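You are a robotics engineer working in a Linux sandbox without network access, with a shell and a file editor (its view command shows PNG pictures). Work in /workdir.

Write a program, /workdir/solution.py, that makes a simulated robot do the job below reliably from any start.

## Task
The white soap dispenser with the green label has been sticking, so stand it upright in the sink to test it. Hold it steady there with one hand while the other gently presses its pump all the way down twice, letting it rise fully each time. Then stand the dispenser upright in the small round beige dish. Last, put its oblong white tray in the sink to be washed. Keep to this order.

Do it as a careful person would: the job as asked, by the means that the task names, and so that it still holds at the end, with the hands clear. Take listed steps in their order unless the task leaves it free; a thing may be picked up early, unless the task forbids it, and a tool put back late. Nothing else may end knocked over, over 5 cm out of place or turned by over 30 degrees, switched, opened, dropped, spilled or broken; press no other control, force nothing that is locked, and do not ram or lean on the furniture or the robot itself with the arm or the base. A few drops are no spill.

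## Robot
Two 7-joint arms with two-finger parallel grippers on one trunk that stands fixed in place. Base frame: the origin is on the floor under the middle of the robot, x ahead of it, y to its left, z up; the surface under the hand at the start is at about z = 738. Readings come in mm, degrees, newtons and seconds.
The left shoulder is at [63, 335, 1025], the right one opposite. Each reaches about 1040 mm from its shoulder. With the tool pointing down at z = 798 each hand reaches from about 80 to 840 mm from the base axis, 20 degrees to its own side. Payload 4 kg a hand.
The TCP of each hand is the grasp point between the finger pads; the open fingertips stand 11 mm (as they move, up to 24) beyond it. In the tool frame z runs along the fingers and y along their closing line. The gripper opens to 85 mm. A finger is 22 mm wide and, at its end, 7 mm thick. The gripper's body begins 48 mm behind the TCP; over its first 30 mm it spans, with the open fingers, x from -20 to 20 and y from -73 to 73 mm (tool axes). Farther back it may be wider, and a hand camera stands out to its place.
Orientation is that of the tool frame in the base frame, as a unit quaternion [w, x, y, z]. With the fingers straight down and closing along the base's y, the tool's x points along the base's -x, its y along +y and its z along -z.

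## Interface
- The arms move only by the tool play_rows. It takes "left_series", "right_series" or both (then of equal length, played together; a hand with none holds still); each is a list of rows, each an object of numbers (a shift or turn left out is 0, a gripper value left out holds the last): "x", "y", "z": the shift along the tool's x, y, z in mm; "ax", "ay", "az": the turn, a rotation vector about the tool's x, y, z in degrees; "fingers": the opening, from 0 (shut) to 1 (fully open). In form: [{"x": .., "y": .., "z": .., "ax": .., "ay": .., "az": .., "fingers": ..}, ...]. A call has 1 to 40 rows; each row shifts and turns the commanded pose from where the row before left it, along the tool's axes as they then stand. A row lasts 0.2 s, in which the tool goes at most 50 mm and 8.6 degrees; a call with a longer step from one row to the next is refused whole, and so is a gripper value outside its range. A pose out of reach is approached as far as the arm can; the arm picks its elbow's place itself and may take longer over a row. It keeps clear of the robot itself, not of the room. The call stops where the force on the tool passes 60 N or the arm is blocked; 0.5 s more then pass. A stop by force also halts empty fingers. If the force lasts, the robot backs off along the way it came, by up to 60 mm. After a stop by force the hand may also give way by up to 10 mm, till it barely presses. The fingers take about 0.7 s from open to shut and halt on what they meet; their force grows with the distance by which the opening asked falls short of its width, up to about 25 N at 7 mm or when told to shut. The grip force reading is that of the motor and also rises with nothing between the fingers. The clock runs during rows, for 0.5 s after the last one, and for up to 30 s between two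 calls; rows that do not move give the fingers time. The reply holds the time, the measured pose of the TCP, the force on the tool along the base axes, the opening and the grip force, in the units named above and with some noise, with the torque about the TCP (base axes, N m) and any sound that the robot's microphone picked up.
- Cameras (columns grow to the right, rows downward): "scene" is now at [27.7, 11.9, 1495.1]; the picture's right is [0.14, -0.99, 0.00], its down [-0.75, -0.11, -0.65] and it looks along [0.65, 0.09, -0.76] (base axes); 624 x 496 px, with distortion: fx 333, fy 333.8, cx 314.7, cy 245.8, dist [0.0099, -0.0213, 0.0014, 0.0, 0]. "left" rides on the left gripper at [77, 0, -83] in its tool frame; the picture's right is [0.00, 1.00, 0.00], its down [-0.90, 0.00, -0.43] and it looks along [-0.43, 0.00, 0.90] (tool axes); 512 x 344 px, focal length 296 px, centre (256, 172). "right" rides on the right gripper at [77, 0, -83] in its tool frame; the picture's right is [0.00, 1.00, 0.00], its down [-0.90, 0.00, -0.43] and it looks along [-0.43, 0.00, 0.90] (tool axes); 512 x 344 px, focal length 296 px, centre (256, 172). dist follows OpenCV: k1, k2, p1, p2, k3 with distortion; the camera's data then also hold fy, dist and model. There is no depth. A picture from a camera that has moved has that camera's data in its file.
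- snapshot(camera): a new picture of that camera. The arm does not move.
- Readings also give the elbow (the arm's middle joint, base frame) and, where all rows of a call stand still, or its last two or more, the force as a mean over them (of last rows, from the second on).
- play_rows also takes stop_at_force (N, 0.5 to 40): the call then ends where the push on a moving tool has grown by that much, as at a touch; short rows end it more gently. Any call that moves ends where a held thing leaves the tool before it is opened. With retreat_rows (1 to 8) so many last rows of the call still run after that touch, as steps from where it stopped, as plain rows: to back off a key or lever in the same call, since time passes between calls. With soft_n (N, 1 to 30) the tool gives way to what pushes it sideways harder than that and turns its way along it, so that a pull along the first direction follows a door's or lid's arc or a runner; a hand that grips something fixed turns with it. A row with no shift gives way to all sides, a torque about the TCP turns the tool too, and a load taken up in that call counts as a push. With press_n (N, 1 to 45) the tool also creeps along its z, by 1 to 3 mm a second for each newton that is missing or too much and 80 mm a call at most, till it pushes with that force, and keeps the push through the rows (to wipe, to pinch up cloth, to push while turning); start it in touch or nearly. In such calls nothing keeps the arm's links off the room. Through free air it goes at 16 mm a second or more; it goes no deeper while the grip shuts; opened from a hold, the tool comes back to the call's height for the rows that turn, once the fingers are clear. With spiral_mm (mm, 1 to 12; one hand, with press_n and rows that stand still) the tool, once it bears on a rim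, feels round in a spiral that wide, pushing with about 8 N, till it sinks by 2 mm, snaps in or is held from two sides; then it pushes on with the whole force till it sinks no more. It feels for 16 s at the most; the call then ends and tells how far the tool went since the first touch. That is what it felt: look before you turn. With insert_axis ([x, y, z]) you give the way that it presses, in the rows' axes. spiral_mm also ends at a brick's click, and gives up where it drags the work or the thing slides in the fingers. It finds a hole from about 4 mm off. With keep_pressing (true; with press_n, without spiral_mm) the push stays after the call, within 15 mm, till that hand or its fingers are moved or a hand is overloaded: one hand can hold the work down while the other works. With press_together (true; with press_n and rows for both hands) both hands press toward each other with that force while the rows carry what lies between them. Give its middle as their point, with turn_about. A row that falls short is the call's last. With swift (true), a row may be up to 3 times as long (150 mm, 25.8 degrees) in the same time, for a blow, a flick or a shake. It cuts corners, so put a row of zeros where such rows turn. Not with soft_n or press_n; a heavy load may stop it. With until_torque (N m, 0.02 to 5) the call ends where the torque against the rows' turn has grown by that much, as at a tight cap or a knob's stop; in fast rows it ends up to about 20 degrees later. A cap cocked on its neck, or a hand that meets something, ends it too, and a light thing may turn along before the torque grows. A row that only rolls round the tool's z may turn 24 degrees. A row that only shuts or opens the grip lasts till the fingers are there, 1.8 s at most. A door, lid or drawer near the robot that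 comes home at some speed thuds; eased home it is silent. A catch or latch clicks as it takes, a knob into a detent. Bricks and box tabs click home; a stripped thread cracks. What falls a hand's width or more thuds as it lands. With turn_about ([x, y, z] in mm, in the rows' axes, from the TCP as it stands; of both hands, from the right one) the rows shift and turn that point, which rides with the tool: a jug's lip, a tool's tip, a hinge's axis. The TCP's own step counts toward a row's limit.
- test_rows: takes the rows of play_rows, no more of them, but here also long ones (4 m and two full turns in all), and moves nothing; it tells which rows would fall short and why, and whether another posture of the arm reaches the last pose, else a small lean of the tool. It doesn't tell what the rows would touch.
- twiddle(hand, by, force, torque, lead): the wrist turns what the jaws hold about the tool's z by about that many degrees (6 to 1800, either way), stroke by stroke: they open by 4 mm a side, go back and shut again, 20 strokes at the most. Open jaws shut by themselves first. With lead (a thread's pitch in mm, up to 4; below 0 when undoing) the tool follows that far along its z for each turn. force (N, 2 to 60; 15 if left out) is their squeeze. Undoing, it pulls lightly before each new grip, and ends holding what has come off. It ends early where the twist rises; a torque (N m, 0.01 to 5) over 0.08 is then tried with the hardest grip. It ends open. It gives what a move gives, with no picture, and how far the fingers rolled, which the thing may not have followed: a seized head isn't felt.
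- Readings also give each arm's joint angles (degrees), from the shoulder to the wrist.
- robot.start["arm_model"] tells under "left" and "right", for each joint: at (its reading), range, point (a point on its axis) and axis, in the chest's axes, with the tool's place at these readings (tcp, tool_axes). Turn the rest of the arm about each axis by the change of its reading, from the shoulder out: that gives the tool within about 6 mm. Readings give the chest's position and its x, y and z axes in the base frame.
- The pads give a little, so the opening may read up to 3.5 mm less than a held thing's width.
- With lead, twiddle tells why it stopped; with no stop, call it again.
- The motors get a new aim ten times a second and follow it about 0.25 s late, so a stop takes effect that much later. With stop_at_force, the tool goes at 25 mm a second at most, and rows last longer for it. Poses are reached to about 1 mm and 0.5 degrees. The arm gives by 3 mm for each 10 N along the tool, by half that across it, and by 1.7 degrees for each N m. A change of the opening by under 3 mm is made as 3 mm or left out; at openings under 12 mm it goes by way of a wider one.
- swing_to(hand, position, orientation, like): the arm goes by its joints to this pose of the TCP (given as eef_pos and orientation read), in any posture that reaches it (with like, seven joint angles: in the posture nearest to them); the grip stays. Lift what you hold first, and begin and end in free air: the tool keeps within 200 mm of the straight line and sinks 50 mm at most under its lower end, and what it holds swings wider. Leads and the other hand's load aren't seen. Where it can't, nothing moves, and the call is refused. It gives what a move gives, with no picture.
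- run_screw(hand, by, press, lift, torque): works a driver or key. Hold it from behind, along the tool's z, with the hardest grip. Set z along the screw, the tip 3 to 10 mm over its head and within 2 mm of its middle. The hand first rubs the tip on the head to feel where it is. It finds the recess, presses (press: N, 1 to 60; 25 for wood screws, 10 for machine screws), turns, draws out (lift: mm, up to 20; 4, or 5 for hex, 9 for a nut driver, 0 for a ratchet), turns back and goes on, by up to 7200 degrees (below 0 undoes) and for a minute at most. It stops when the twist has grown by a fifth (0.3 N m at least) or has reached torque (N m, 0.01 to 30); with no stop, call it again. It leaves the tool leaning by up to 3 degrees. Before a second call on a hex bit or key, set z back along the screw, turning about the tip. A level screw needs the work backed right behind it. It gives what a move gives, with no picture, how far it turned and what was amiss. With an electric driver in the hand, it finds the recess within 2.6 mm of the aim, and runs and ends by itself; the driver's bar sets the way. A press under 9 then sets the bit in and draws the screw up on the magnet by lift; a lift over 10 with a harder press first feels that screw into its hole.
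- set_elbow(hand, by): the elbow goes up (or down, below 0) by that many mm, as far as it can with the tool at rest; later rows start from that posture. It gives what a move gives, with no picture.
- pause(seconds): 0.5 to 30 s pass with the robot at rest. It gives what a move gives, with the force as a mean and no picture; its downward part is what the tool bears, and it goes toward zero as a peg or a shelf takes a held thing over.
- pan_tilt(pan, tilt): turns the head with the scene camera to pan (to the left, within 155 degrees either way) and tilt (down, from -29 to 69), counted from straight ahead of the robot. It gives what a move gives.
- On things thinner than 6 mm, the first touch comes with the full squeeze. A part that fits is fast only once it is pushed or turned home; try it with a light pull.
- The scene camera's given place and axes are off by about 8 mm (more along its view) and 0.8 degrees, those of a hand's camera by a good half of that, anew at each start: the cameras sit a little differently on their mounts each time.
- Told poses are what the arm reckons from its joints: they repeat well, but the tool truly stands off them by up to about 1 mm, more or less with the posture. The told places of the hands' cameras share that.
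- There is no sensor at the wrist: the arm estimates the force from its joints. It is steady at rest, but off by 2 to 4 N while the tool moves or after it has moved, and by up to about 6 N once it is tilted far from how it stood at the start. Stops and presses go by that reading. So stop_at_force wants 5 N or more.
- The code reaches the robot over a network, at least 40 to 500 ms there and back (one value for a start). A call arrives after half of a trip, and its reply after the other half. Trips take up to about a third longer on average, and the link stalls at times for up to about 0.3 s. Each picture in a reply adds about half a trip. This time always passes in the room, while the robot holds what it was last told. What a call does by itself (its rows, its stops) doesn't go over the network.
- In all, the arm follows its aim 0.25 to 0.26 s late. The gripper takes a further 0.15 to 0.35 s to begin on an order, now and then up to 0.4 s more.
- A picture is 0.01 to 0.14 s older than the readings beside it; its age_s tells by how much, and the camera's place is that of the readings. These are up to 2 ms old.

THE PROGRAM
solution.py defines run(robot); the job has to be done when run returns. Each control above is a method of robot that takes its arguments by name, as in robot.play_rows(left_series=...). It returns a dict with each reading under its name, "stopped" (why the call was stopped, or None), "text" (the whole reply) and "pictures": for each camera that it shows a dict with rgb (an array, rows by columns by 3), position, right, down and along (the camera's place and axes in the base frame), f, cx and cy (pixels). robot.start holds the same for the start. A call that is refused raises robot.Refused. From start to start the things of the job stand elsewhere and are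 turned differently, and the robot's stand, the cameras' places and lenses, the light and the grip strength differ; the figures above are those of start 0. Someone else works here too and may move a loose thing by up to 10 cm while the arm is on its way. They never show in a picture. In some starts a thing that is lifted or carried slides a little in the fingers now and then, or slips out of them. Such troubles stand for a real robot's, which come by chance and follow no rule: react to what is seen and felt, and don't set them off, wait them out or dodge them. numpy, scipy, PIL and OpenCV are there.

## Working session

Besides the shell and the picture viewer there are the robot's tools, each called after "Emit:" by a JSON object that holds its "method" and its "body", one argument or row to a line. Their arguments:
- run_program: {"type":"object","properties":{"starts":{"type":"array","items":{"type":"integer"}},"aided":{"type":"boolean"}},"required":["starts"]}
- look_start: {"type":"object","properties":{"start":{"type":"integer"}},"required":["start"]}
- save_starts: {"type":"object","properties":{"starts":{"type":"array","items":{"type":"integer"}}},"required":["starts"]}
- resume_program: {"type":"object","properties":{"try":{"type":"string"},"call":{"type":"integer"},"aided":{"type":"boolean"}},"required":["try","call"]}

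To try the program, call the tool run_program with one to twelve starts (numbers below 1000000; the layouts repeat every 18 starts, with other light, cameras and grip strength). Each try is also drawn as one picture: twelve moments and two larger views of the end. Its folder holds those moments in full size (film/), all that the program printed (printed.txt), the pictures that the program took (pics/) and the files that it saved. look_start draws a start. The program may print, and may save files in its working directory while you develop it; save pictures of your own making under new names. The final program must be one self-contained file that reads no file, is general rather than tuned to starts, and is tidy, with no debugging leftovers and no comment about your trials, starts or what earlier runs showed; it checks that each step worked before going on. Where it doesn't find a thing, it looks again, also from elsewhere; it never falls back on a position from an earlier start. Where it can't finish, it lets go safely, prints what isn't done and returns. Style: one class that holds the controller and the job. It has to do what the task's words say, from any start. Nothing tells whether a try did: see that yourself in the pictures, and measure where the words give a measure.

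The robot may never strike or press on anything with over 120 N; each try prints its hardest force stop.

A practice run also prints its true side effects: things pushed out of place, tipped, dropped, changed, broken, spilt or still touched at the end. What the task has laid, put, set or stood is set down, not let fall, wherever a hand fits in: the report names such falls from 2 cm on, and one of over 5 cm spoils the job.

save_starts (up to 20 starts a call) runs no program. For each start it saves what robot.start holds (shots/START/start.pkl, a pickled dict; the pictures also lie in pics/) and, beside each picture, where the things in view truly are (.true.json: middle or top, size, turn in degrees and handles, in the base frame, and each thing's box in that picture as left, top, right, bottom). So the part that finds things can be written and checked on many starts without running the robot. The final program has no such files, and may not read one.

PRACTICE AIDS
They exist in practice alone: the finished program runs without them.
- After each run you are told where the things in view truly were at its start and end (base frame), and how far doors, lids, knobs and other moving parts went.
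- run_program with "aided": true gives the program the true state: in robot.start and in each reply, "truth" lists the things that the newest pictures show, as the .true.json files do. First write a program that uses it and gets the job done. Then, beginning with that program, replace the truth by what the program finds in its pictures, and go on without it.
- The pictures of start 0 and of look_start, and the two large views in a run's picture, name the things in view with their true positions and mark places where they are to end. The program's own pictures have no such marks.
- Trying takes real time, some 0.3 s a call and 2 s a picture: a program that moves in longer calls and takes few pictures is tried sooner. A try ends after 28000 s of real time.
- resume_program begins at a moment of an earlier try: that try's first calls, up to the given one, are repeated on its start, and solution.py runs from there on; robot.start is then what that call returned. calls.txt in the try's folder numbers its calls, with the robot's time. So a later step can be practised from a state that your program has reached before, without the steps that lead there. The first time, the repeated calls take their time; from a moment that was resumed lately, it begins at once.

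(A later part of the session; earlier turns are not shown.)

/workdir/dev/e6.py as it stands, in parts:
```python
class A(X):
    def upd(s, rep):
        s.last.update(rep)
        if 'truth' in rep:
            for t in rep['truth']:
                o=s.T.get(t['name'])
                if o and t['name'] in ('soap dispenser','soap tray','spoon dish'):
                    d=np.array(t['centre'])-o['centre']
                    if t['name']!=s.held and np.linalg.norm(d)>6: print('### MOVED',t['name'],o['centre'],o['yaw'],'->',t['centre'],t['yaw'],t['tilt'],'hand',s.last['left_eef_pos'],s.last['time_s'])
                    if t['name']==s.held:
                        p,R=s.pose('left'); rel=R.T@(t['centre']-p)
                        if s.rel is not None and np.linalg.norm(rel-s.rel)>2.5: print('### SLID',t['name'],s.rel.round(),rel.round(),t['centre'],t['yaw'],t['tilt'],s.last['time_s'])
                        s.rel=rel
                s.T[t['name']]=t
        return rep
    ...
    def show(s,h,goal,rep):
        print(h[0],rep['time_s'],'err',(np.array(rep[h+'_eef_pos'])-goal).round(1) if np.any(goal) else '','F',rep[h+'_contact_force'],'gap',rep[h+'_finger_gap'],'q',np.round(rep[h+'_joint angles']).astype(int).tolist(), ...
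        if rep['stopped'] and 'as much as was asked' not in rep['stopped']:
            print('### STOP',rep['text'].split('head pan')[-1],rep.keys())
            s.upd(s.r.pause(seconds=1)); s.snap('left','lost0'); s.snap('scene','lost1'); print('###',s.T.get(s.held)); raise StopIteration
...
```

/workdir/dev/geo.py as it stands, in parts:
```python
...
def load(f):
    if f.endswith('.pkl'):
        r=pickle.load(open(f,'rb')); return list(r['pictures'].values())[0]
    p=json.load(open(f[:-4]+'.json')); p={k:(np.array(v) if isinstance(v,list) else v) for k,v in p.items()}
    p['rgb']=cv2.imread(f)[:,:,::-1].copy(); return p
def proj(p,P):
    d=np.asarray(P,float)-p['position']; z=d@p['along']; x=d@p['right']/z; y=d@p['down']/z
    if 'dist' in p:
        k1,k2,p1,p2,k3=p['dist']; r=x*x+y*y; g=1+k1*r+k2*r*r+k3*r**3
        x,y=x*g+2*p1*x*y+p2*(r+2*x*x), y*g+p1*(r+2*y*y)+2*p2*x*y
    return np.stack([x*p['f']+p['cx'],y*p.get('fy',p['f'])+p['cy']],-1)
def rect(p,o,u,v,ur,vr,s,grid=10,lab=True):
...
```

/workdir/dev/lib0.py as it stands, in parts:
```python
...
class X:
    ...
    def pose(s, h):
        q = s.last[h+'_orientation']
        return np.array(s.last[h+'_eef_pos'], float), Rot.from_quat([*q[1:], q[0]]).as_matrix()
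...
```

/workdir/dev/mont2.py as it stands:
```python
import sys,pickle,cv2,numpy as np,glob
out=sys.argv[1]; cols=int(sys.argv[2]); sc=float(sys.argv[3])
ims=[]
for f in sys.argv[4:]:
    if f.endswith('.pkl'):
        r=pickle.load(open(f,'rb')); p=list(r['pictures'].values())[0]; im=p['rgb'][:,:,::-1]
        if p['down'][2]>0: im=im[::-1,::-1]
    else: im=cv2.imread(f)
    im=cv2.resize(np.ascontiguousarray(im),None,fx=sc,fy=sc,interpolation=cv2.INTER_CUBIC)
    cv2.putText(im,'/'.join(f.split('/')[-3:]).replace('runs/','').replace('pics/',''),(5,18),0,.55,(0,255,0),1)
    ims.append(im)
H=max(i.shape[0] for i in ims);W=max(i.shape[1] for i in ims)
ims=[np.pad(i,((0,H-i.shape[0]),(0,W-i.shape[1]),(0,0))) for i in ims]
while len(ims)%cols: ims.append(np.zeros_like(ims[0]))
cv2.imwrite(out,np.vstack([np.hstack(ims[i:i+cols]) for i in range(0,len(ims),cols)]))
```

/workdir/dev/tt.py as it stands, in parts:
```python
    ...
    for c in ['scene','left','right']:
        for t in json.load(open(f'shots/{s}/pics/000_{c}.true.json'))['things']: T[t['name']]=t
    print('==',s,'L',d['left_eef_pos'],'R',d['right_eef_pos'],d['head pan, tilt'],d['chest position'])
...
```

View /workdir/view/a.png

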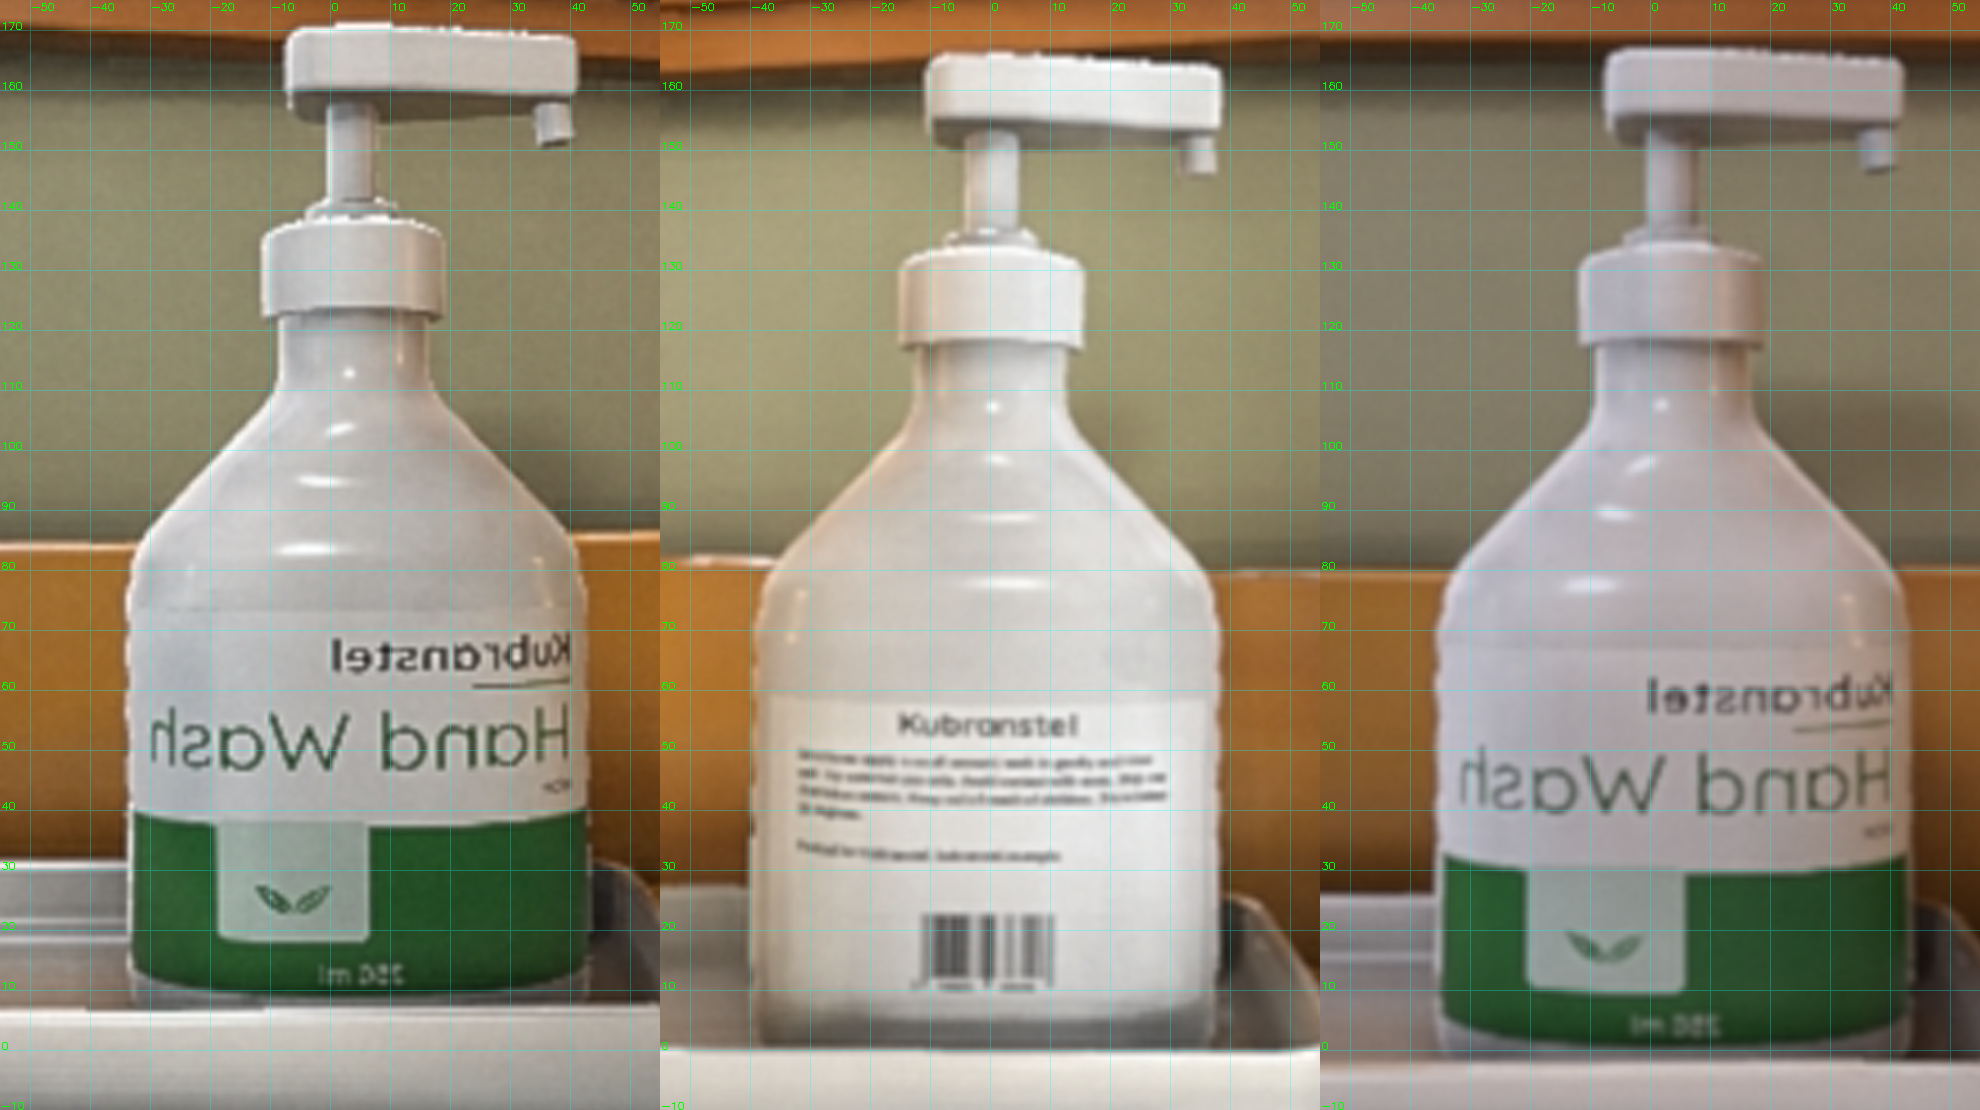

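View /workdir/view/b.png

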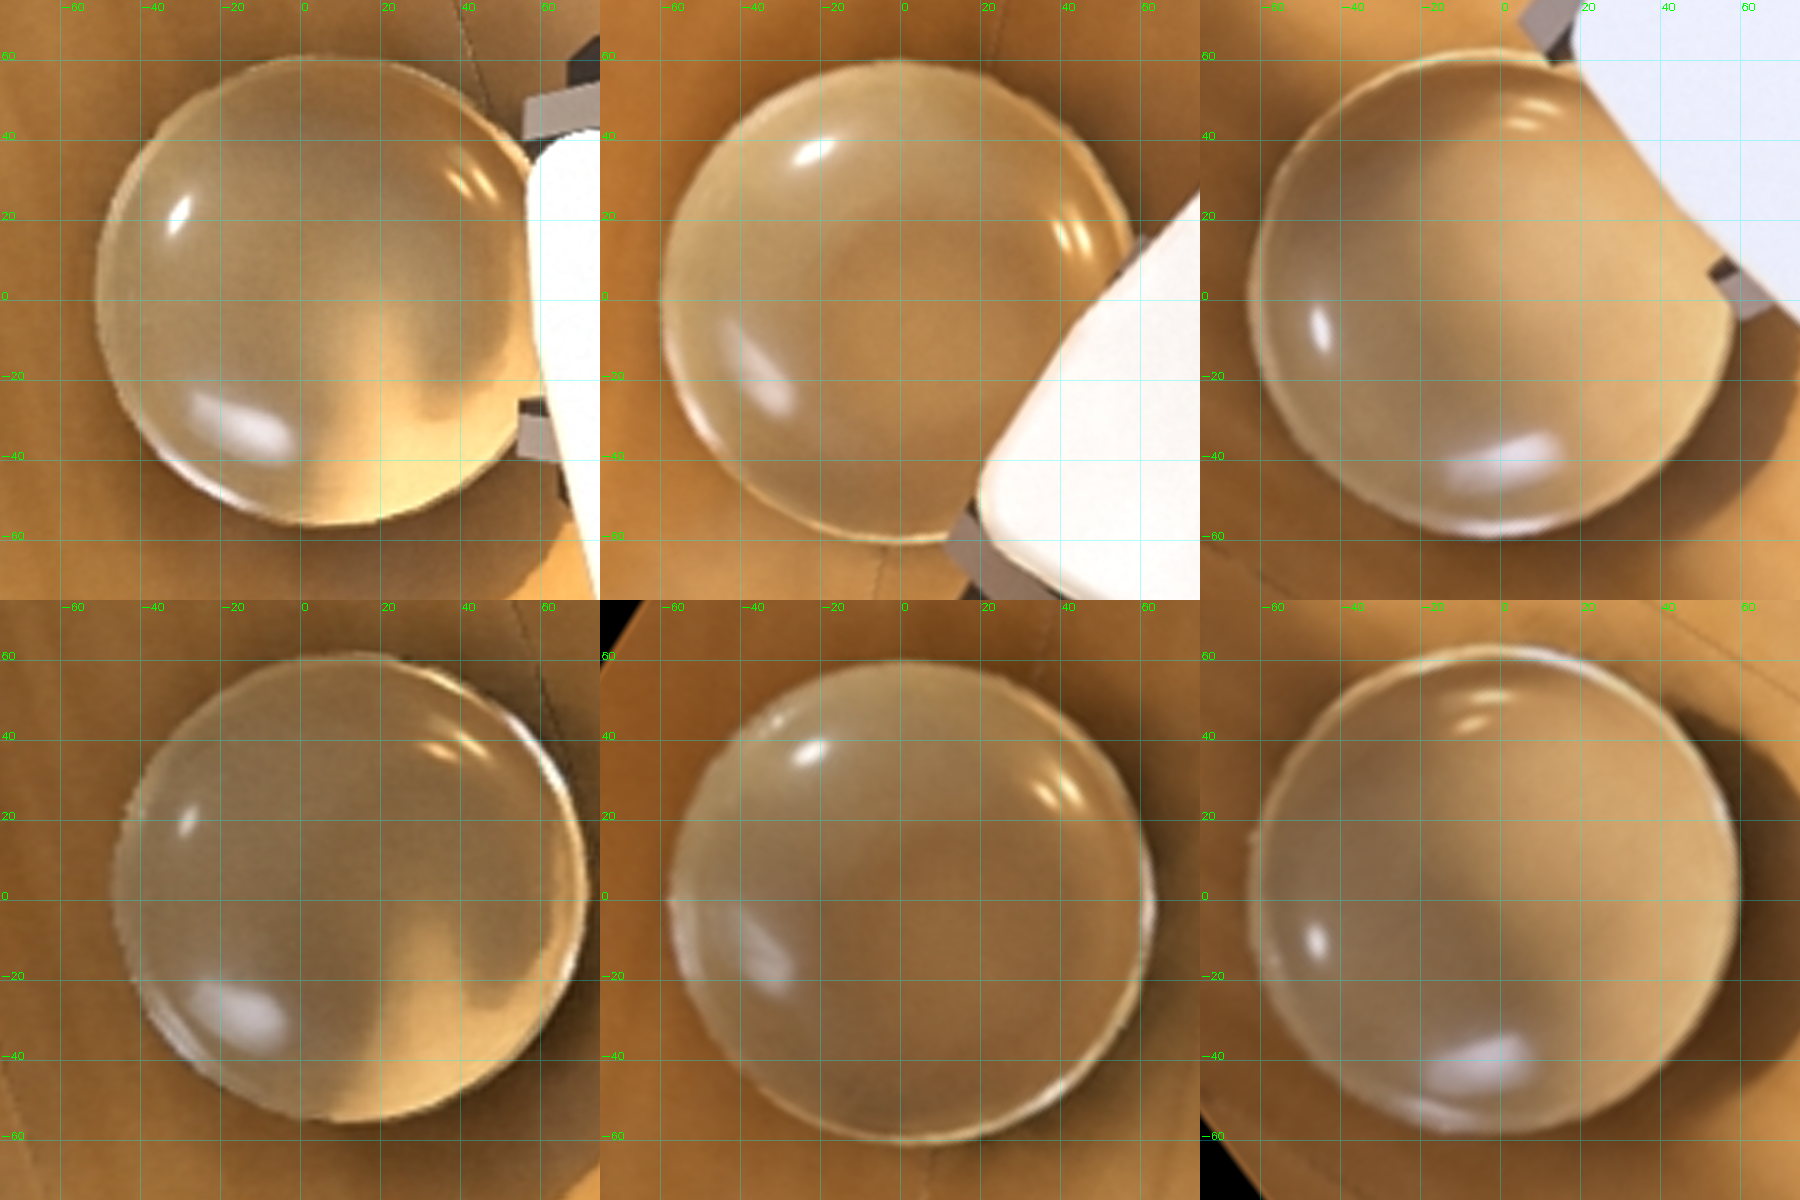

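```bash
cd /workdir; python3 dev/mont2.py view/a.png 2 2 shots/{2,4,13,15}/pics/000_left.png
```

```text
(no output)
```

View /workdir/view/a.png

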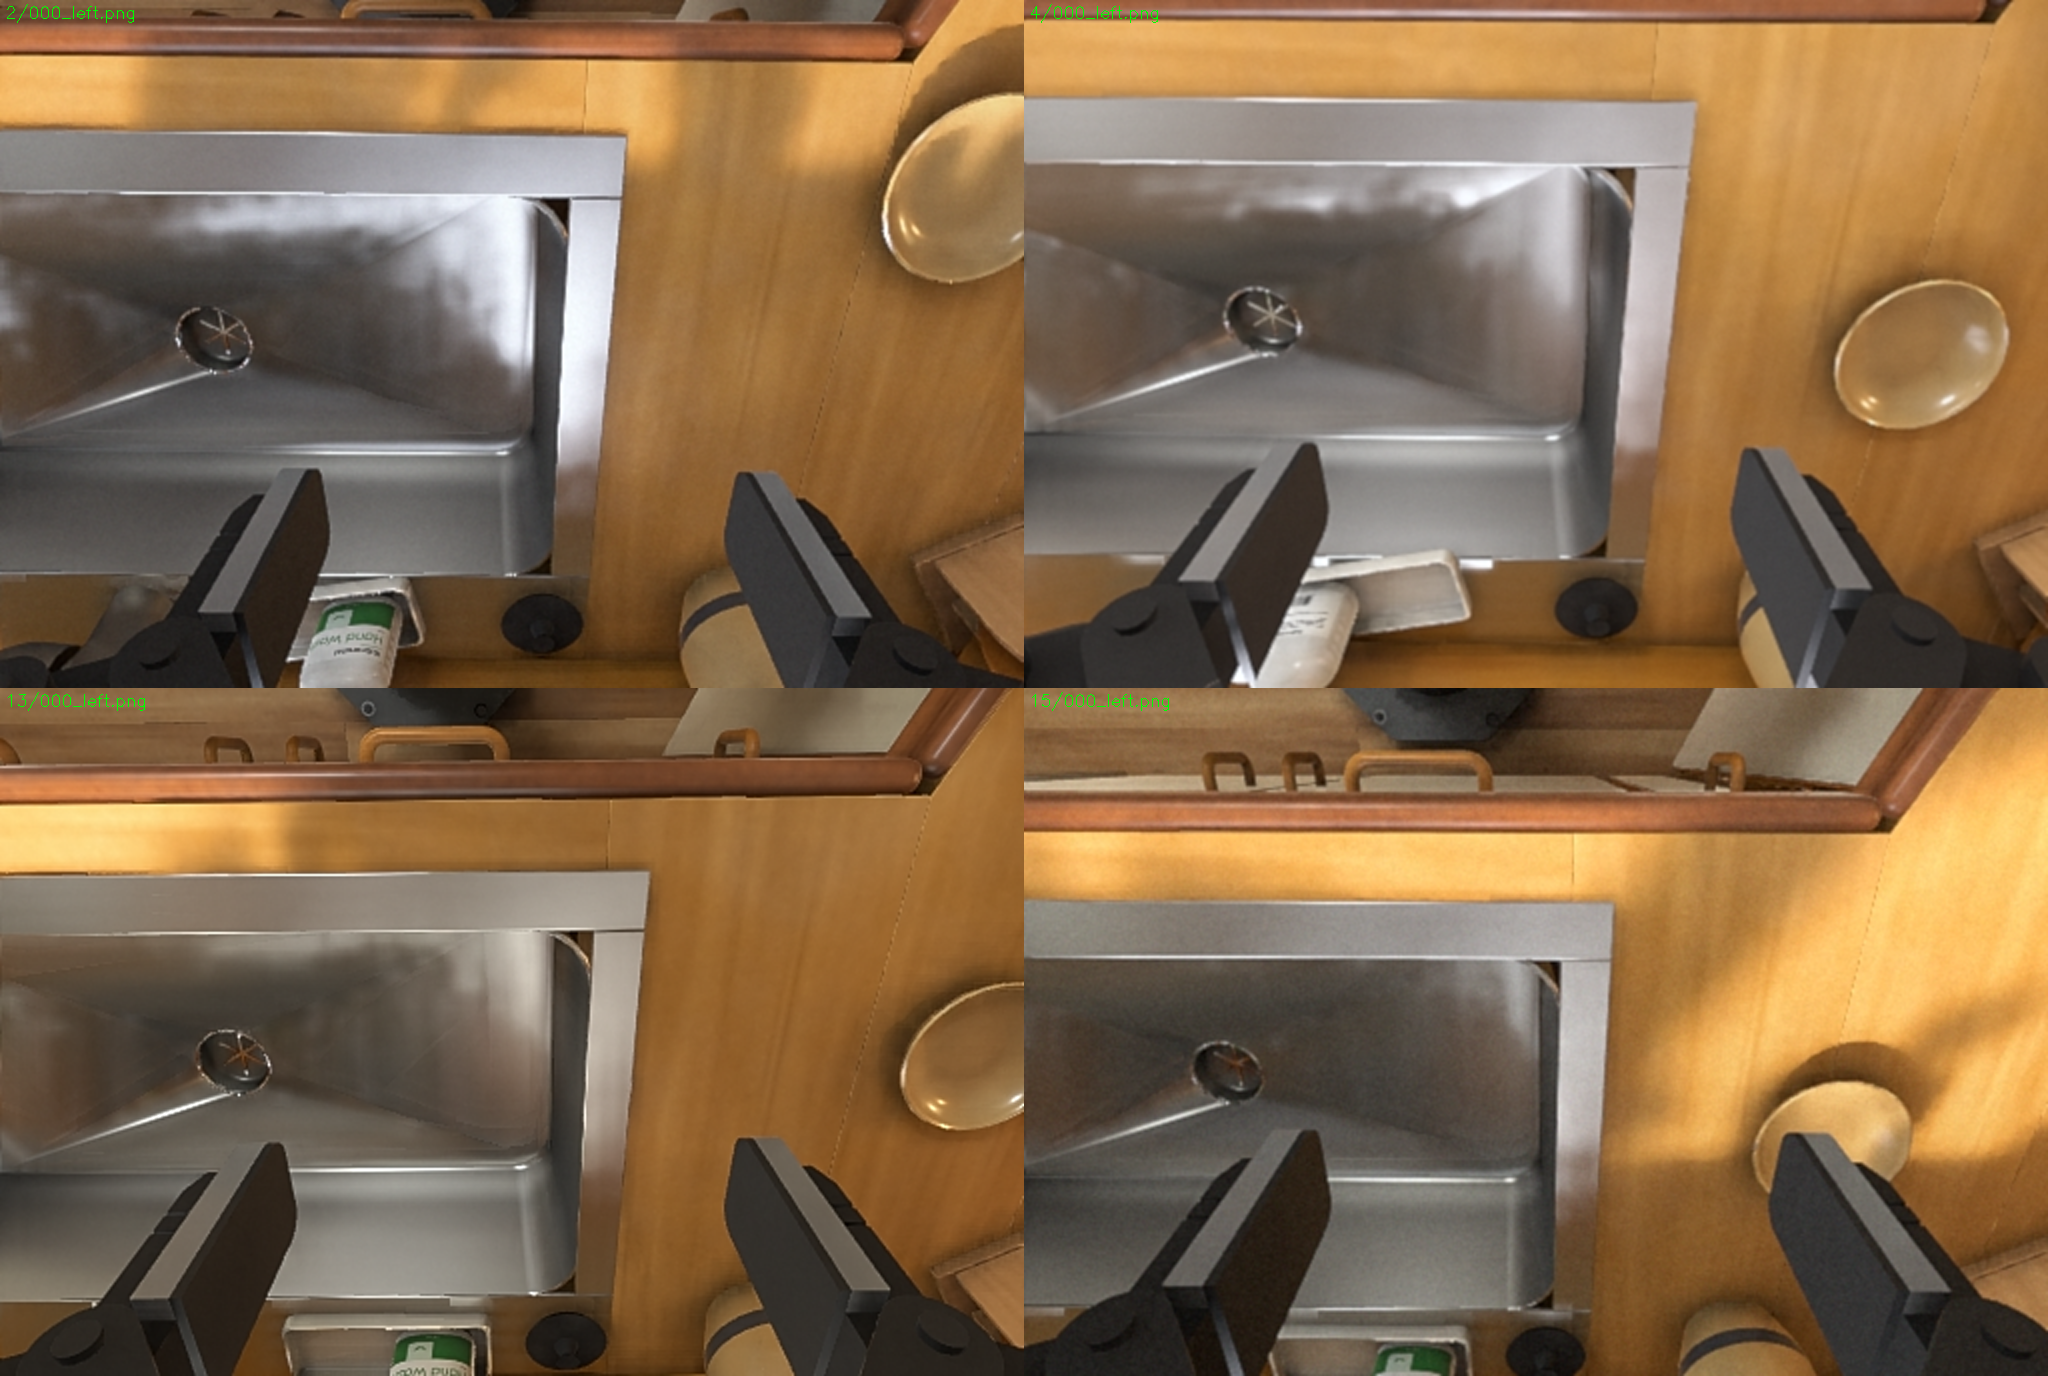

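```bash
cd /workdir; cat > dev/vis.py <<'E'
import cv2
import numpy as np
from scipy.spatial.transform import Rotation

UP = np.array([0.0, 0.0, 1.0])


def turn(axis, degrees):
    return Rotation.from_euler(axis, degrees, degrees=True).as_matrix()


def heading(degrees):
    return turn("z", degrees)[:, 0]


def yaw_of(axes):
    return np.degrees(np.arctan2(axes[1, 0], axes[0, 0]))


def wrap(degrees, period=360):
    return (degrees + period / 2) % period - period / 2


# Shapes: convex solids and flat openings, in mm, standing on their origin.

def slab(half_x, half_y, radius, *heights, shift=0.0):
    """Points round a rectangle with rounded corners, at each of the heights."""
    angles = np.radians(np.arange(7.5, 360, 15))
    x = shift + np.sign(np.cos(angles)) * (half_x - radius) + radius * np.cos(angles)
    y = np.sign(np.sin(angles)) * (half_y - radius) + radius * np.sin(angles)
    return np.vstack([np.column_stack([x, y, np.full(len(x), z)]) for z in heights])


def rod(radius, *heights, shift=0.0):
    return slab(radius, radius, radius, *heights, shift=shift)


def box(xs, ys, zs):
    return np.array([[x, y, z] for x in xs for y in ys for z in zs], float)


BODY = [
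    np.vstack([slab(36, 22, 21, 0), slab(39, 25, 24, 6, 72), slab(36.5, 23.5, 23, 80),
               rod(13.3, 103.5)]),
    rod(12.4, 100, 117),
    rod(15.4, 116.5, 131.5),
]
PUMP = [np.vstack([slab(11, 10.5, 6, 153.5, 164.5), slab(3, 5, 2, 153.5, 164.5, shift=35.3)])]
DISPENSER = {"solids": BODY + PUMP + [rod(4.3, 131, 154)], "yaws": np.arange(0, 360, 20)}
TRAY = {"solids": [np.vstack([slab(98, 38, 9, 0), slab(100, 40, 11, 4, 17)])],
        "openings": [slab(96, 36, 7, 18)], "yaws": np.arange(0, 180, 3)}
DISH = {"solids": [rod(60.3, 27)], "yaws": [0]}
SINK = {"solids": [box((-222, 285), (-407, 407), [181])],
        "openings": [box((-180, 180), (-370, 370), [181])], "yaws": np.arange(-12, 13, 1.5)}
PADS = {"solids": [box((-11, 11), (42.5 * s, 49.5 * s), (-26.5, 11)) for s in (1, -1)]}


def fingers(gap):
    """Solids that cover a gripper's fingers at this opening, in the tool frame."""
    tip = 11 + 57 * (np.sqrt(1 - ((gap / 2 - 5) / 57) ** 2) - 0.753)
    y = gap / 2
    return [solid * [1, side, 1] for side in (1, -1) for solid in (
        np.vstack([box((-12, 12), (y - 1, y + 8), [tip + 1]),
                   box((-12, 12), (y - 1, y + 16), (tip - 38, tip - 12))]),
        np.vstack([box((-14, 14), (y - 1, y + 28), [tip - 34]), box((-20, 20), (10, 75), [-55])]))]


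# Outline matching

DIRECTIONS = 16


def make_view(picture, origin, axes):
    """A picture with its camera and its edge strength for each outward direction."""
    light = np.sqrt(cv2.GaussianBlur(picture["rgb"].astype(np.float32), (0, 0), 0.9) + 8)
    gx, gy = (cv2.Sobel(light, cv2.CV_32F, *d, scale=1 / 8) for d in ((1, 0), (0, 1)))
    size = gx * gx + gy * gy + 1e-4
    edges = []
    for angle in np.arange(DIRECTIONS) * 2 * np.pi / DIRECTIONS:
        fall = -(gx * float(np.cos(angle)) + gy * float(np.sin(angle)))
        fall *= (fall * fall / size) ** 2
        edges.append(np.maximum(fall[..., 2], 0.5 * np.abs(fall).max(axis=2)))
    return {"origin": origin, "axes": axes, "edges": np.array(edges), "rgb": picture["rgb"],
            "focal": np.array([picture["f"], picture.get("fy", picture["f"])]),
            "centre": np.array([picture["cx"], picture["cy"]]) - 0.5,
            "dist": picture.get("dist"), "hidden": np.zeros(light.shape[:2], np.uint8)}


def project(view, points):
    local = (points - view["origin"]) @ view["axes"]
    flat = local[..., :2] / np.maximum(local[..., 2:], 5)
    if view["dist"] is not None:
        square = np.minimum((flat * flat).sum(-1, keepdims=True), 2.5)
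        flat = flat * (1 + view["dist"][0] * square + view["dist"][1] * square ** 2)
    return flat * view["focal"] + view["centre"]


def hide(view, solids, position, axes):
    """Mark what these solids cover in the view as not seen."""
    for solid in solids:
        pixels = project(view, solid @ axes.T + position).round().astype(np.int32)
        cover = cv2.fillConvexPoly(np.zeros_like(view["hidden"]), cv2.convexHull(pixels), 1)
        view["hidden"] |= cv2.dilate(cover, np.ones((7, 7), np.uint8))


def outline(view, shape, position, axes, count=160):
    """Points on the shape's outline as the view sees it, and their outward image normals."""
    solids = len(shape["solids"])
    loops = []
    for part in shape["solids"] + shape.get("openings", []):
        points = part @ axes.T + position
        pixels = project(view, points).astype(np.float32)
        order = cv2.convexHull(pixels, returnPoints=False)[:, 0]
        order = np.append(order, order[0])
        sides = np.diff(pixels[order], axis=0)
        lengths = np.linalg.norm(sides, axis=1) + 1e-6
        loops.append((points[order], pixels[order], sides[:, ::-1] * [1, -1] / lengths[:, None],
                      np.append(0, np.cumsum(lengths))))
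    spacing = sum(loop[3][-1] for loop in loops) / count
    found, normals = [], []
    for index, (corners, _, outward, way) in enumerate(loops):
        at = np.arange(spacing / 2, way[-1], spacing)
        points = np.column_stack([np.interp(at, way, corners[:, k]) for k in range(3)])
        free = np.ones(len(at), bool)
        for other, (_, rim, out, _) in enumerate(loops[:solids]):
            if index < solids and other != index:
                offsets = project(view, points)[:, None] - rim[:-1]
                free &= (offsets * out).sum(-1).max(axis=1) > 1
        found.append(points[free])
        normals.append(outward[np.searchsorted(way, at) - 1][free] * (1 if index < solids else -1))
    return np.vstack(found), np.vstack(normals)


def direction_of(normals):
    angles = np.arctan2(normals[:, 1], normals[:, 0])
    return np.round(angles / (2 * np.pi) * DIRECTIONS).astype(int) % DIRECTIONS


def sharpness(edges):
    return edges / (edges + 0.12)


def edge_offsets(view, points, normals, reach):
    """For each outline point: seen or not, pixels to its edge along the normal, its strength."""
    steps = np.arange(-reach - 0.5, reach + 0.6, 0.5)
    pixels = project(view, points)
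    height, width = view["hidden"].shape
    seen = ((pixels > 2) & (pixels < [width - 3, height - 3])).all(axis=1)
    seen[seen] = view["hidden"][tuple(pixels[seen].round().astype(int).T[::-1])] == 0
    line = (pixels[:, None] + steps[:, None] * normals[:, None]).clip(0, [width - 1, height - 1])
    line[..., 1] += height * direction_of(normals)[:, None]
    profile = cv2.remap(view["edges"].reshape(-1, width), line.astype(np.float32), None,
                        cv2.INTER_LINEAR)
    before, here, after = profile[:, :-2], profile[:, 1:-1], profile[:, 2:]
    merit = sharpness(here) * (here >= np.maximum(before, after))
    merit *= np.exp(-0.5 * (steps[1:-1] / reach) ** 2)
    best = np.arange(len(points)), merit.argmax(axis=1)
    fine = (after - before)[best] / (2 * (2 * here - before - after)[best] + 1e-6)
    offsets = steps[1:-1][best[1]] + 0.5 * fine.clip(-0.5, 0.5)
    return seen, offsets, sharpness(here[best]) * (merit[best] > 0) * seen


def refine(view, shape, position, axes, spread, reach=6):
    """Draw a pose onto the edges; spread is how far it may go (x, y, z in mm, then degrees)."""
    spread = np.array(spread, float)
    moved = np.zeros(6)
    for width in np.maximum([reach, reach, reach / 2, reach / 2, 2, 2], 2):
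        points, normals = outline(view, shape, position, axes, 260)
        _, offsets, strength = edge_offsets(view, points, normals, width)
        shifts = [np.broadcast_to(e, points.shape) for e in np.eye(3)]
        shifts += [np.cross(e, points - position) * np.pi / 180 for e in np.eye(3)]
        pixels = project(view, points)
        slopes = np.column_stack([((project(view, points + 0.1 * shift) - pixels) * normals).sum(1)
                                  for shift in shifts]) * 10 * spread
        step = np.zeros(6)
        for _ in range(4):
            misses = (offsets - slopes @ step) / (0.35 * width)
            weighted = slopes.T * (0.25 * strength / (1 + misses ** 2))
            step = np.linalg.solve(weighted @ slopes + np.eye(6), weighted @ offsets - moved)
        moved += step
        position = position + step[:3] * spread[:3]
        axes = Rotation.from_rotvec(step[3:] * spread[3:], degrees=True).as_matrix() @ axes
    points, normals = outline(view, shape, position, axes, 260)
    seen, offsets, strength = edge_offsets(view, points, normals, 2)
    support = (np.minimum(strength / 0.6, 1) * np.exp(-0.5 * (offsets / 1.3) ** 2)).sum()
    return {"position": position, "axes": axes, "seen": seen.mean(),
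            "score": support / max(seen.sum(), 1),
            "merit": (support + 0.35 * (~seen).sum()) / len(seen)}


def search(view, shape, near, span, yaws=None, spread=(20, 20, 2, 0, 0, 15), rest=np.eye(3)):
    """The best pose of the shape on the level of near, within span (x, y) of it."""
    pixel = np.linalg.norm(near - view["origin"]) / view["focal"][0]
    step = max(4.0, 3 * pixel)
    slack = int(np.ceil(0.6 * step / pixel))
    kernel = np.ones((2 * slack + 1,) * 2, np.uint8)
    scores = np.array([cv2.dilate(sharpness(e), kernel) for e in view["edges"]])
    scores[:, view["hidden"] > 0] = 0.3
    scores = np.pad(scores, ((0, 0), (1, 1), (1, 1)), constant_values=0.3)
    limit = np.array(scores.shape[:0:-1]) - 1
    grid = box(*(np.arange(-(s // step), s // step + 1) * step for s in span), [0])
    tiles = np.unique(np.round(grid / (30 * step)), axis=0, return_inverse=True)[1].ravel()
    candidates = []
    for tile in range(tiles.max() + 1):
        places = near + grid[tiles == tile]
        anchor = places.mean(axis=0)
        for yaw in shape["yaws"] if yaws is None else yaws:
            axes = turn("z", yaw) @ rest
            points, normals = outline(view, shape, anchor, axes, 110)
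            pixels = project(view, places[:, None] + (points - anchor)) + 1.5
            u, v = pixels.clip(0, limit).astype(int).transpose(2, 0, 1)
            means = scores[direction_of(normals), v, u].mean(axis=1)
            candidates.append((means.max(), places[means.argmax()], axes))
    candidates.sort(key=lambda candidate: -candidate[0])
    fits = [refine(view, shape, place, axes, spread, slack + 3) for _, place, axes in candidates[:8]]
    return max(fits, key=lambda fit: fit["merit"])
E
cat > dev/vt.py <<'E'
import sys,pickle,time,json,glob; sys.path.insert(0,'dev')
from vis import *
np.set_printoptions(precision=1,suppress=True,linewidth=200)
CAM=np.array([77,0,-83.]); 
def cam_of(p): return np.array(p['position'],float), np.column_stack([p['right'],p['down'],p['along']])
_a=np.radians(25.5); CAX=np.array([[0,1,0],[-np.cos(_a),0,-np.sin(_a)],[-np.sin(_a),0,np.cos(_a)]]).T
def tool_of(p):
    o,A=cam_of(p); R=A@CAX.T; return o-R@CAM,R
def draw(v,items=(),sc=2,txt=''):
    im=v['rgb'][:,:,::-1].copy(); im[v['hidden']>0]=im[v['hidden']>0]//2+np.array([90,0,0],np.uint8)
    im=cv2.resize(im,None,fx=sc,fy=sc,interpolation=cv2.INTER_CUBIC)
    for shape,f in items:
        P,N=outline(v,shape,f['position'],f['axes'],260); seen,off,st=edge_offsets(v,P,N,2)
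        for q,s,o in zip((project(v,P)+.5)*sc-.5,st,off):
            cv2.circle(im,tuple(np.round(q*8).astype(int).clip(-9999,99999).tolist()),8,(0,255,0) if s>.4 and abs(o)<1.3 else (0,0,255),-1,shift=3)
    if v['axes'][2,1]>0: im=np.ascontiguousarray(im[::-1,::-1])
    cv2.putText(im,txt,(5,18),0,.55,(0,255,255),1)
    return im
def mont(ims,cols,out):
    H=max(i.shape[0] for i in ims);W=max(i.shape[1] for i in ims)
    ims=[np.pad(i,((0,H-i.shape[0]),(0,W-i.shape[1]),(0,0))) for i in ims]
    while len(ims)%cols: ims.append(np.zeros_like(ims[0]))
    cv2.imwrite(out,np.vstack([np.hstack(ims[i:i+cols]) for i in range(0,len(ims),cols)]))
def truth0(s):
    T={}
    for c in ['scene','left','right']:
        for t in json.load(open(f'shots/{s}/pics/000_{c}.true.json'))['things']: T[t['name']]=t
    return T
E
cat > dev/t.py <<'E'
from vt import *
ims=[]
for s in range(18):
    d=pickle.load(open(f'shots/{s}/start.pkl','rb')); T=truth0(s)
    p=d['pictures']['scene']; t0=time.time(); v=make_view(p,*cam_of(p)); t1=time.time()
    f=search(v,SINK,np.array([550,-100,738.]),(150,250),spread=(20,20,5,.7,.7,3)); t2=time.time()
    S=f['position']
    g=search(v,DISH,np.array([S[0]-50,S[1]+650,915.]),(260,260),spread=(20,20,3,0,0,0)); t3=time.time()
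    print(s,'sink',S-T['kitchen sink']['top'],'%.1f %.2f %.2f'%(yaw_of(f['axes']),f['score'],f['seen']),'dish',g['position']-[*T['spoon dish']['centre'][:2],915],'%.2f %.2f'%(g['score'],g['seen']),np.array([t1-t0,t2-t1,t3-t2]))
    ims.append(draw(v,[(SINK,f),(DISH,g)],1.5))
mont(ims[:4],2,'view/a.png')
E
python3 dev/t.py
```

```text
0 sink [-0.2 14.1 -0.2] 0.3 0.77 0.93 dish [-10.8   5.1   5.9] 0.75 1.00 [0.3 0.5 0.1]
1 sink [ 1.1  7.2 -6.2] 0.3 0.74 0.97 dish [-10.1  -7.7   6.3] 0.89 1.00 [0.3 0.4 0.1]
2 sink [-0.6 -0.6  1.4] 0.6 0.78 0.87 dish [-14.2 -12.6   7.4] 0.87 1.00 [0.2 0.4 0.1]
3 sink [-5.   1.2  6.2] -0.6 0.75 1.00 dish [-3.5  2.4  2.6] 0.65 1.00 [0.3 0.3 0.1]
4 sink [ 0.4 10.4 -1.6] 0.6 0.75 1.00 dish [-13.1   0.8   5.5] 0.79 1.00 [0.2 0.4 0.1]
5 sink [11.7  8.8 -1.9] -0.0 0.75 0.99 dish [ 4.1 -3.   6.4] 0.94 1.00 [0.3 0.4 0.1]
6 sink [-4.8 14.   3.1] -0.3 0.76 0.97 dish [-8.  10.4  3.6] 0.70 1.00 [0.3 0.4 0.1]
7 sink [ 9.3 -3.9  1.2] -0.1 0.75 1.00 dish [  2.4 -10.1   5.4] 0.74 1.00 [0.2 0.4 0.1]
8 sink [-10.1   6.5  -4.9] -0.1 0.75 1.00 dish [-13.5  -1.9   7.8] 0.88 1.00 [0.2 0.4 0.1]
9 sink [14.2 15.2  0.5] -0.9 0.78 0.91 dish [17.6 17.8  2.4] 0.66 1.00 [0.2 0.4 0.1]
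10 sink [ 0.1 12.3 -7.5] 0.1 0.76 0.98 dish [-11.6  -3.1   4.4] 0.95 1.00 [0.2 0.4 0.1]
11 sink [-7.5 -3.7  0.2] 0.2 0.74 1.00 dish [-19.4 -16.8   4.5] 0.92 1.00 [0.2 0.3 0.1]
12 sink [-10.4  -3.9   1.5] 0.4 0.76 1.00 dish [-21.3 -11.7   6.5] 0.91 1.00 [0.2 0.4 0.1]
13 sink [  0.5 -52.    7.8] -0.6 0.71 0.97 dish [ -2.9 -25.6   4.7] 0.83 1.00 [0.3 0.3 0.1]
14 sink [-5.5 15.8 -3.8] -0.4 0.75 0.97 dish [-10.6   2.7   5.1] 0.92 1.00 [0.2 0.4 0.1]
15 sink [6.  9.9 1. ] 0.7 0.79 1.00 dish [-8.1  3.9  3.9] 0.82 1.00 [0.2 0.3 0.1]
16 sink [-3.7 -2.5  1.8] -0.4 0.77 1.00 dish [-9.2 -8.   5. ] 0.83 1.00 [0.2 0.3 0.1]
17 sink [0.6 3.8 2.7] 0.7 0.73 1.00 dish [-13.5  -2.1   5.3] 0.80 1.00 [0.2 0.4 0.1]
```

View /workdir/view/a.png

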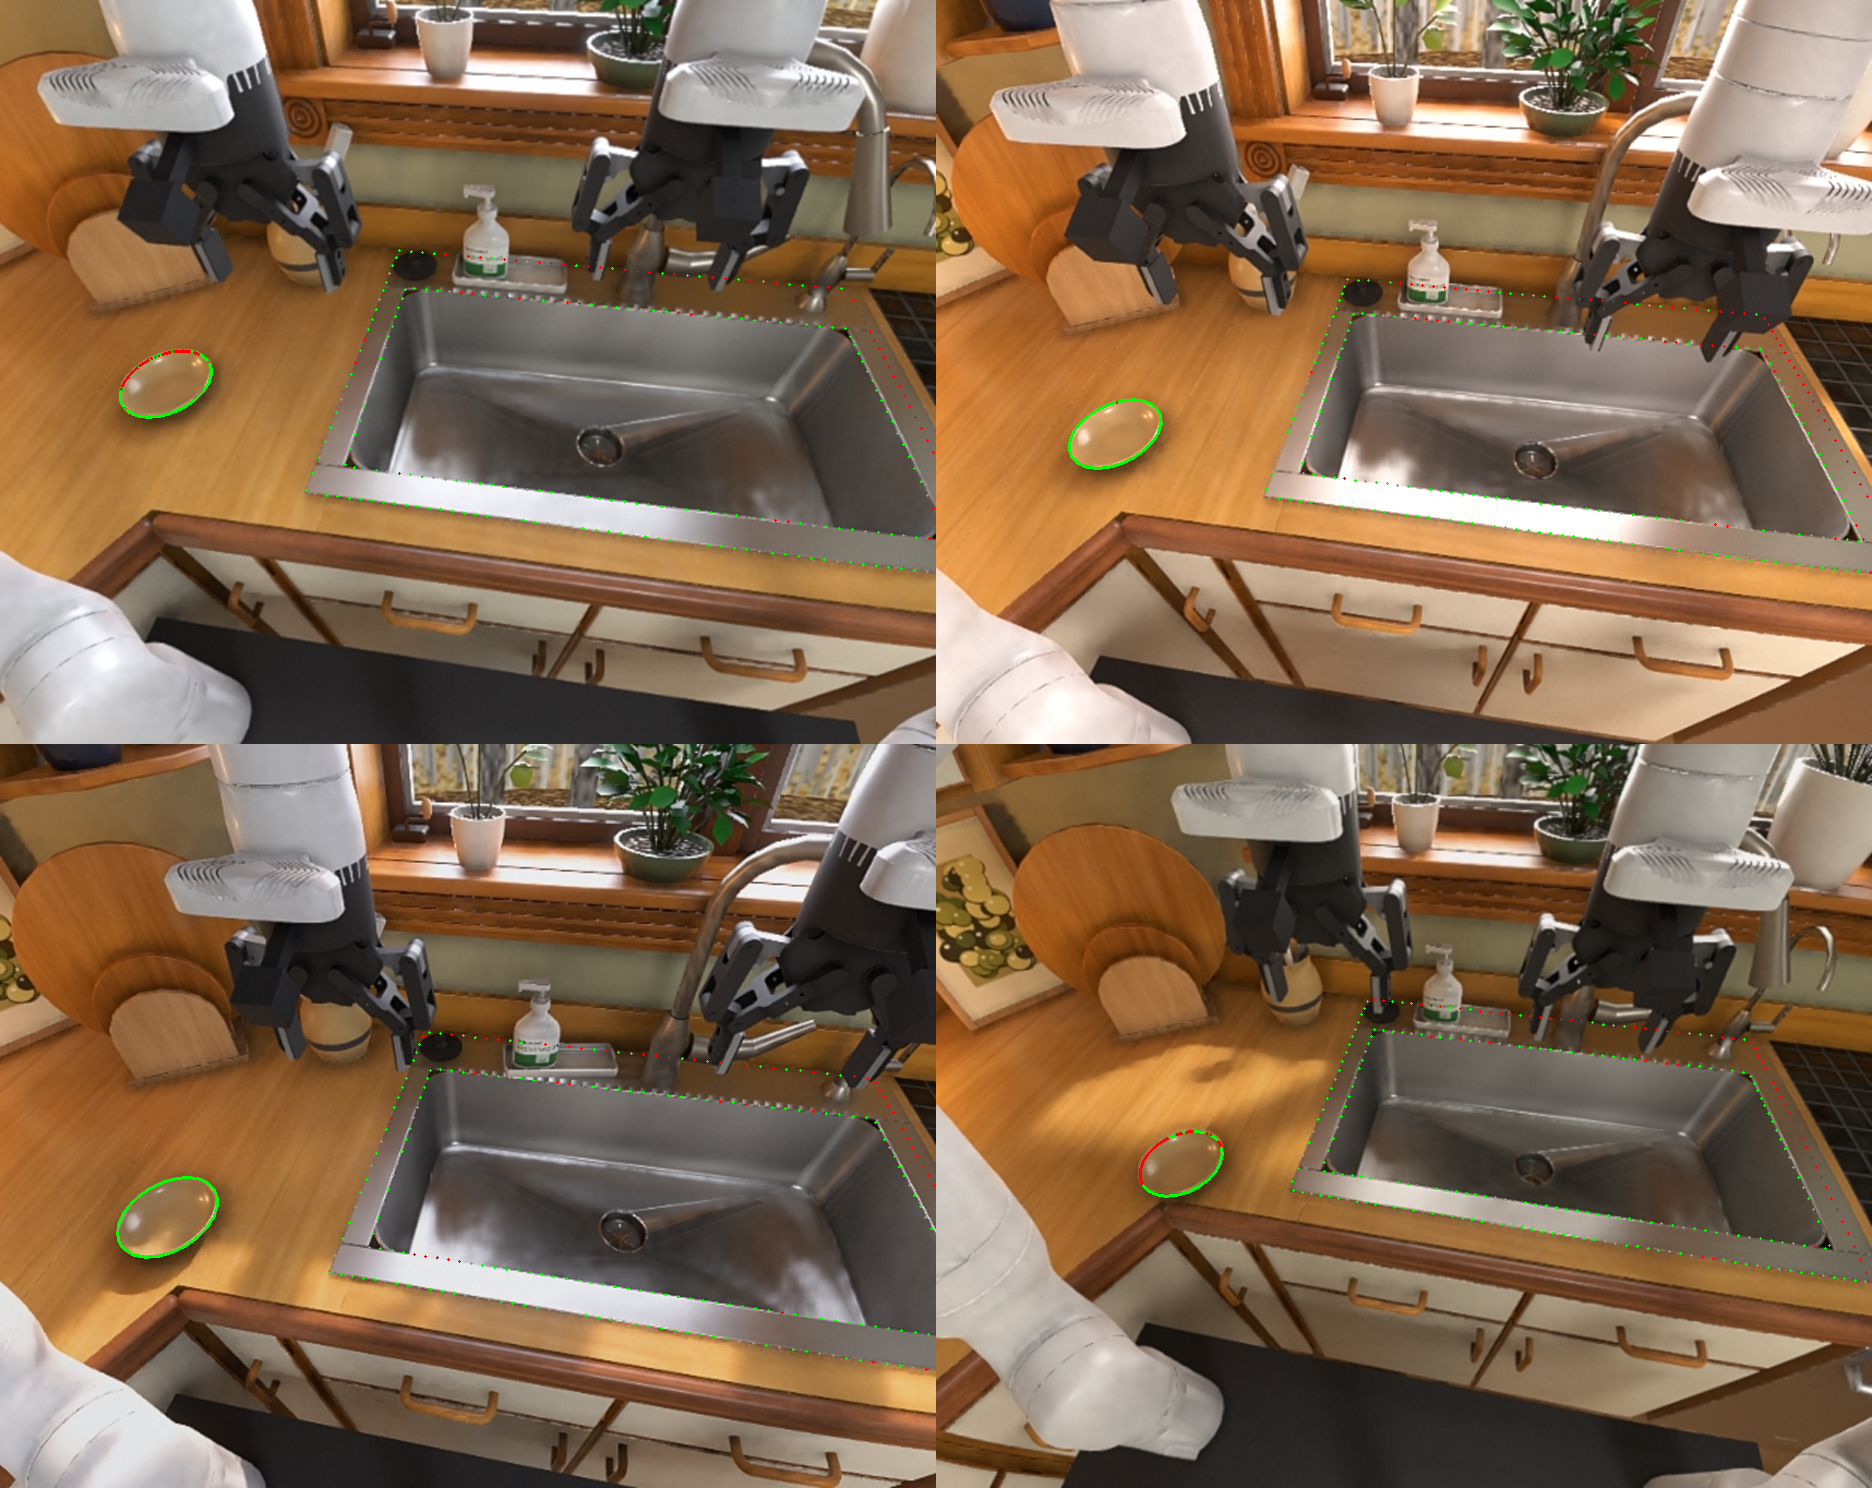

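```bash
cd /workdir; cat > dev/t.py <<'E'
from vt import *
from geo import rect
out=[]
for cams in (['scene'],['left','right']):
  acc=0;n=0
  for s in range(18):
    d=pickle.load(open(f'shots/{s}/start.pkl','rb')); T=truth0(s)
    for c in cams:
        p=d['pictures'][c]; S=T['kitchen sink']['top']
        im=rect(p,[S[0],S[1],919],[0,1,0],[1,0,0],(500,-500),(320,-300),1.6,grid=0).astype(float)
        m=(im.sum(2,keepdims=True)>0); acc=acc+im*m; n=n+m
  im=(acc/np.maximum(n,1)).astype(np.uint8)
  for g in range(-480,500,20):
    c=int((500-g)*1.6); cv2.line(im,(c,480),(c,500 if g%100 else 520),(0,255,0))
    if g%100==0: cv2.putText(im,str(g),(c,535),0,.5,(0,255,0))
  for g in range(-280,320,20):
    c=int((320-g)*1.6); cv2.line(im,(600,c),(620 if g%100 else 640,c),(0,255,0))
    if g%100==0: cv2.putText(im,str(g),(645,c),0,.5,(0,255,0))
  out.append(im)
cv2.imwrite('view/a.png',np.vstack(out))
ims=[]
for c in ('left','right'):
  acc=0
  for s in range(18):
    d=pickle.load(open(f'shots/{s}/start.pkl','rb')); p=d['pictures'][c]
    v=make_view(p,*cam_of(p)); q=d[c+'_orientation']; R=Rotation.from_quat([*q[1:],q[0]]).as_matrix(); P=np.array(d[c+'_eef_pos'])
    if s==0: print(R.T@(v['origin']-P), (R.T@v['axes']).tolist(), d[c+'_finger_gap'])
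    if s in(2,4): ims.append(draw(v,[(PADS,{'position':P,'axes':R})],3)[:560,300:1300])
mont(ims,2,'view/b.png')
E
python3 dev/t.py
```

```text
[ 76.5   0.5 -83.5] [[-0.0017, -0.9024, -0.431], [1.0, -0.0012, -0.0012], [0.0006, -0.431, 0.9024]] 85.1
[ 77.5  -0.3 -81.9] [[-0.0013, -0.9023, -0.4311], [1.0000021999978, -0.0011621985378014621, -0.0006953968046031955], [9.999780000219972e-05, -0.4310985378014621, 0.9023031953968045]] 85.1
```

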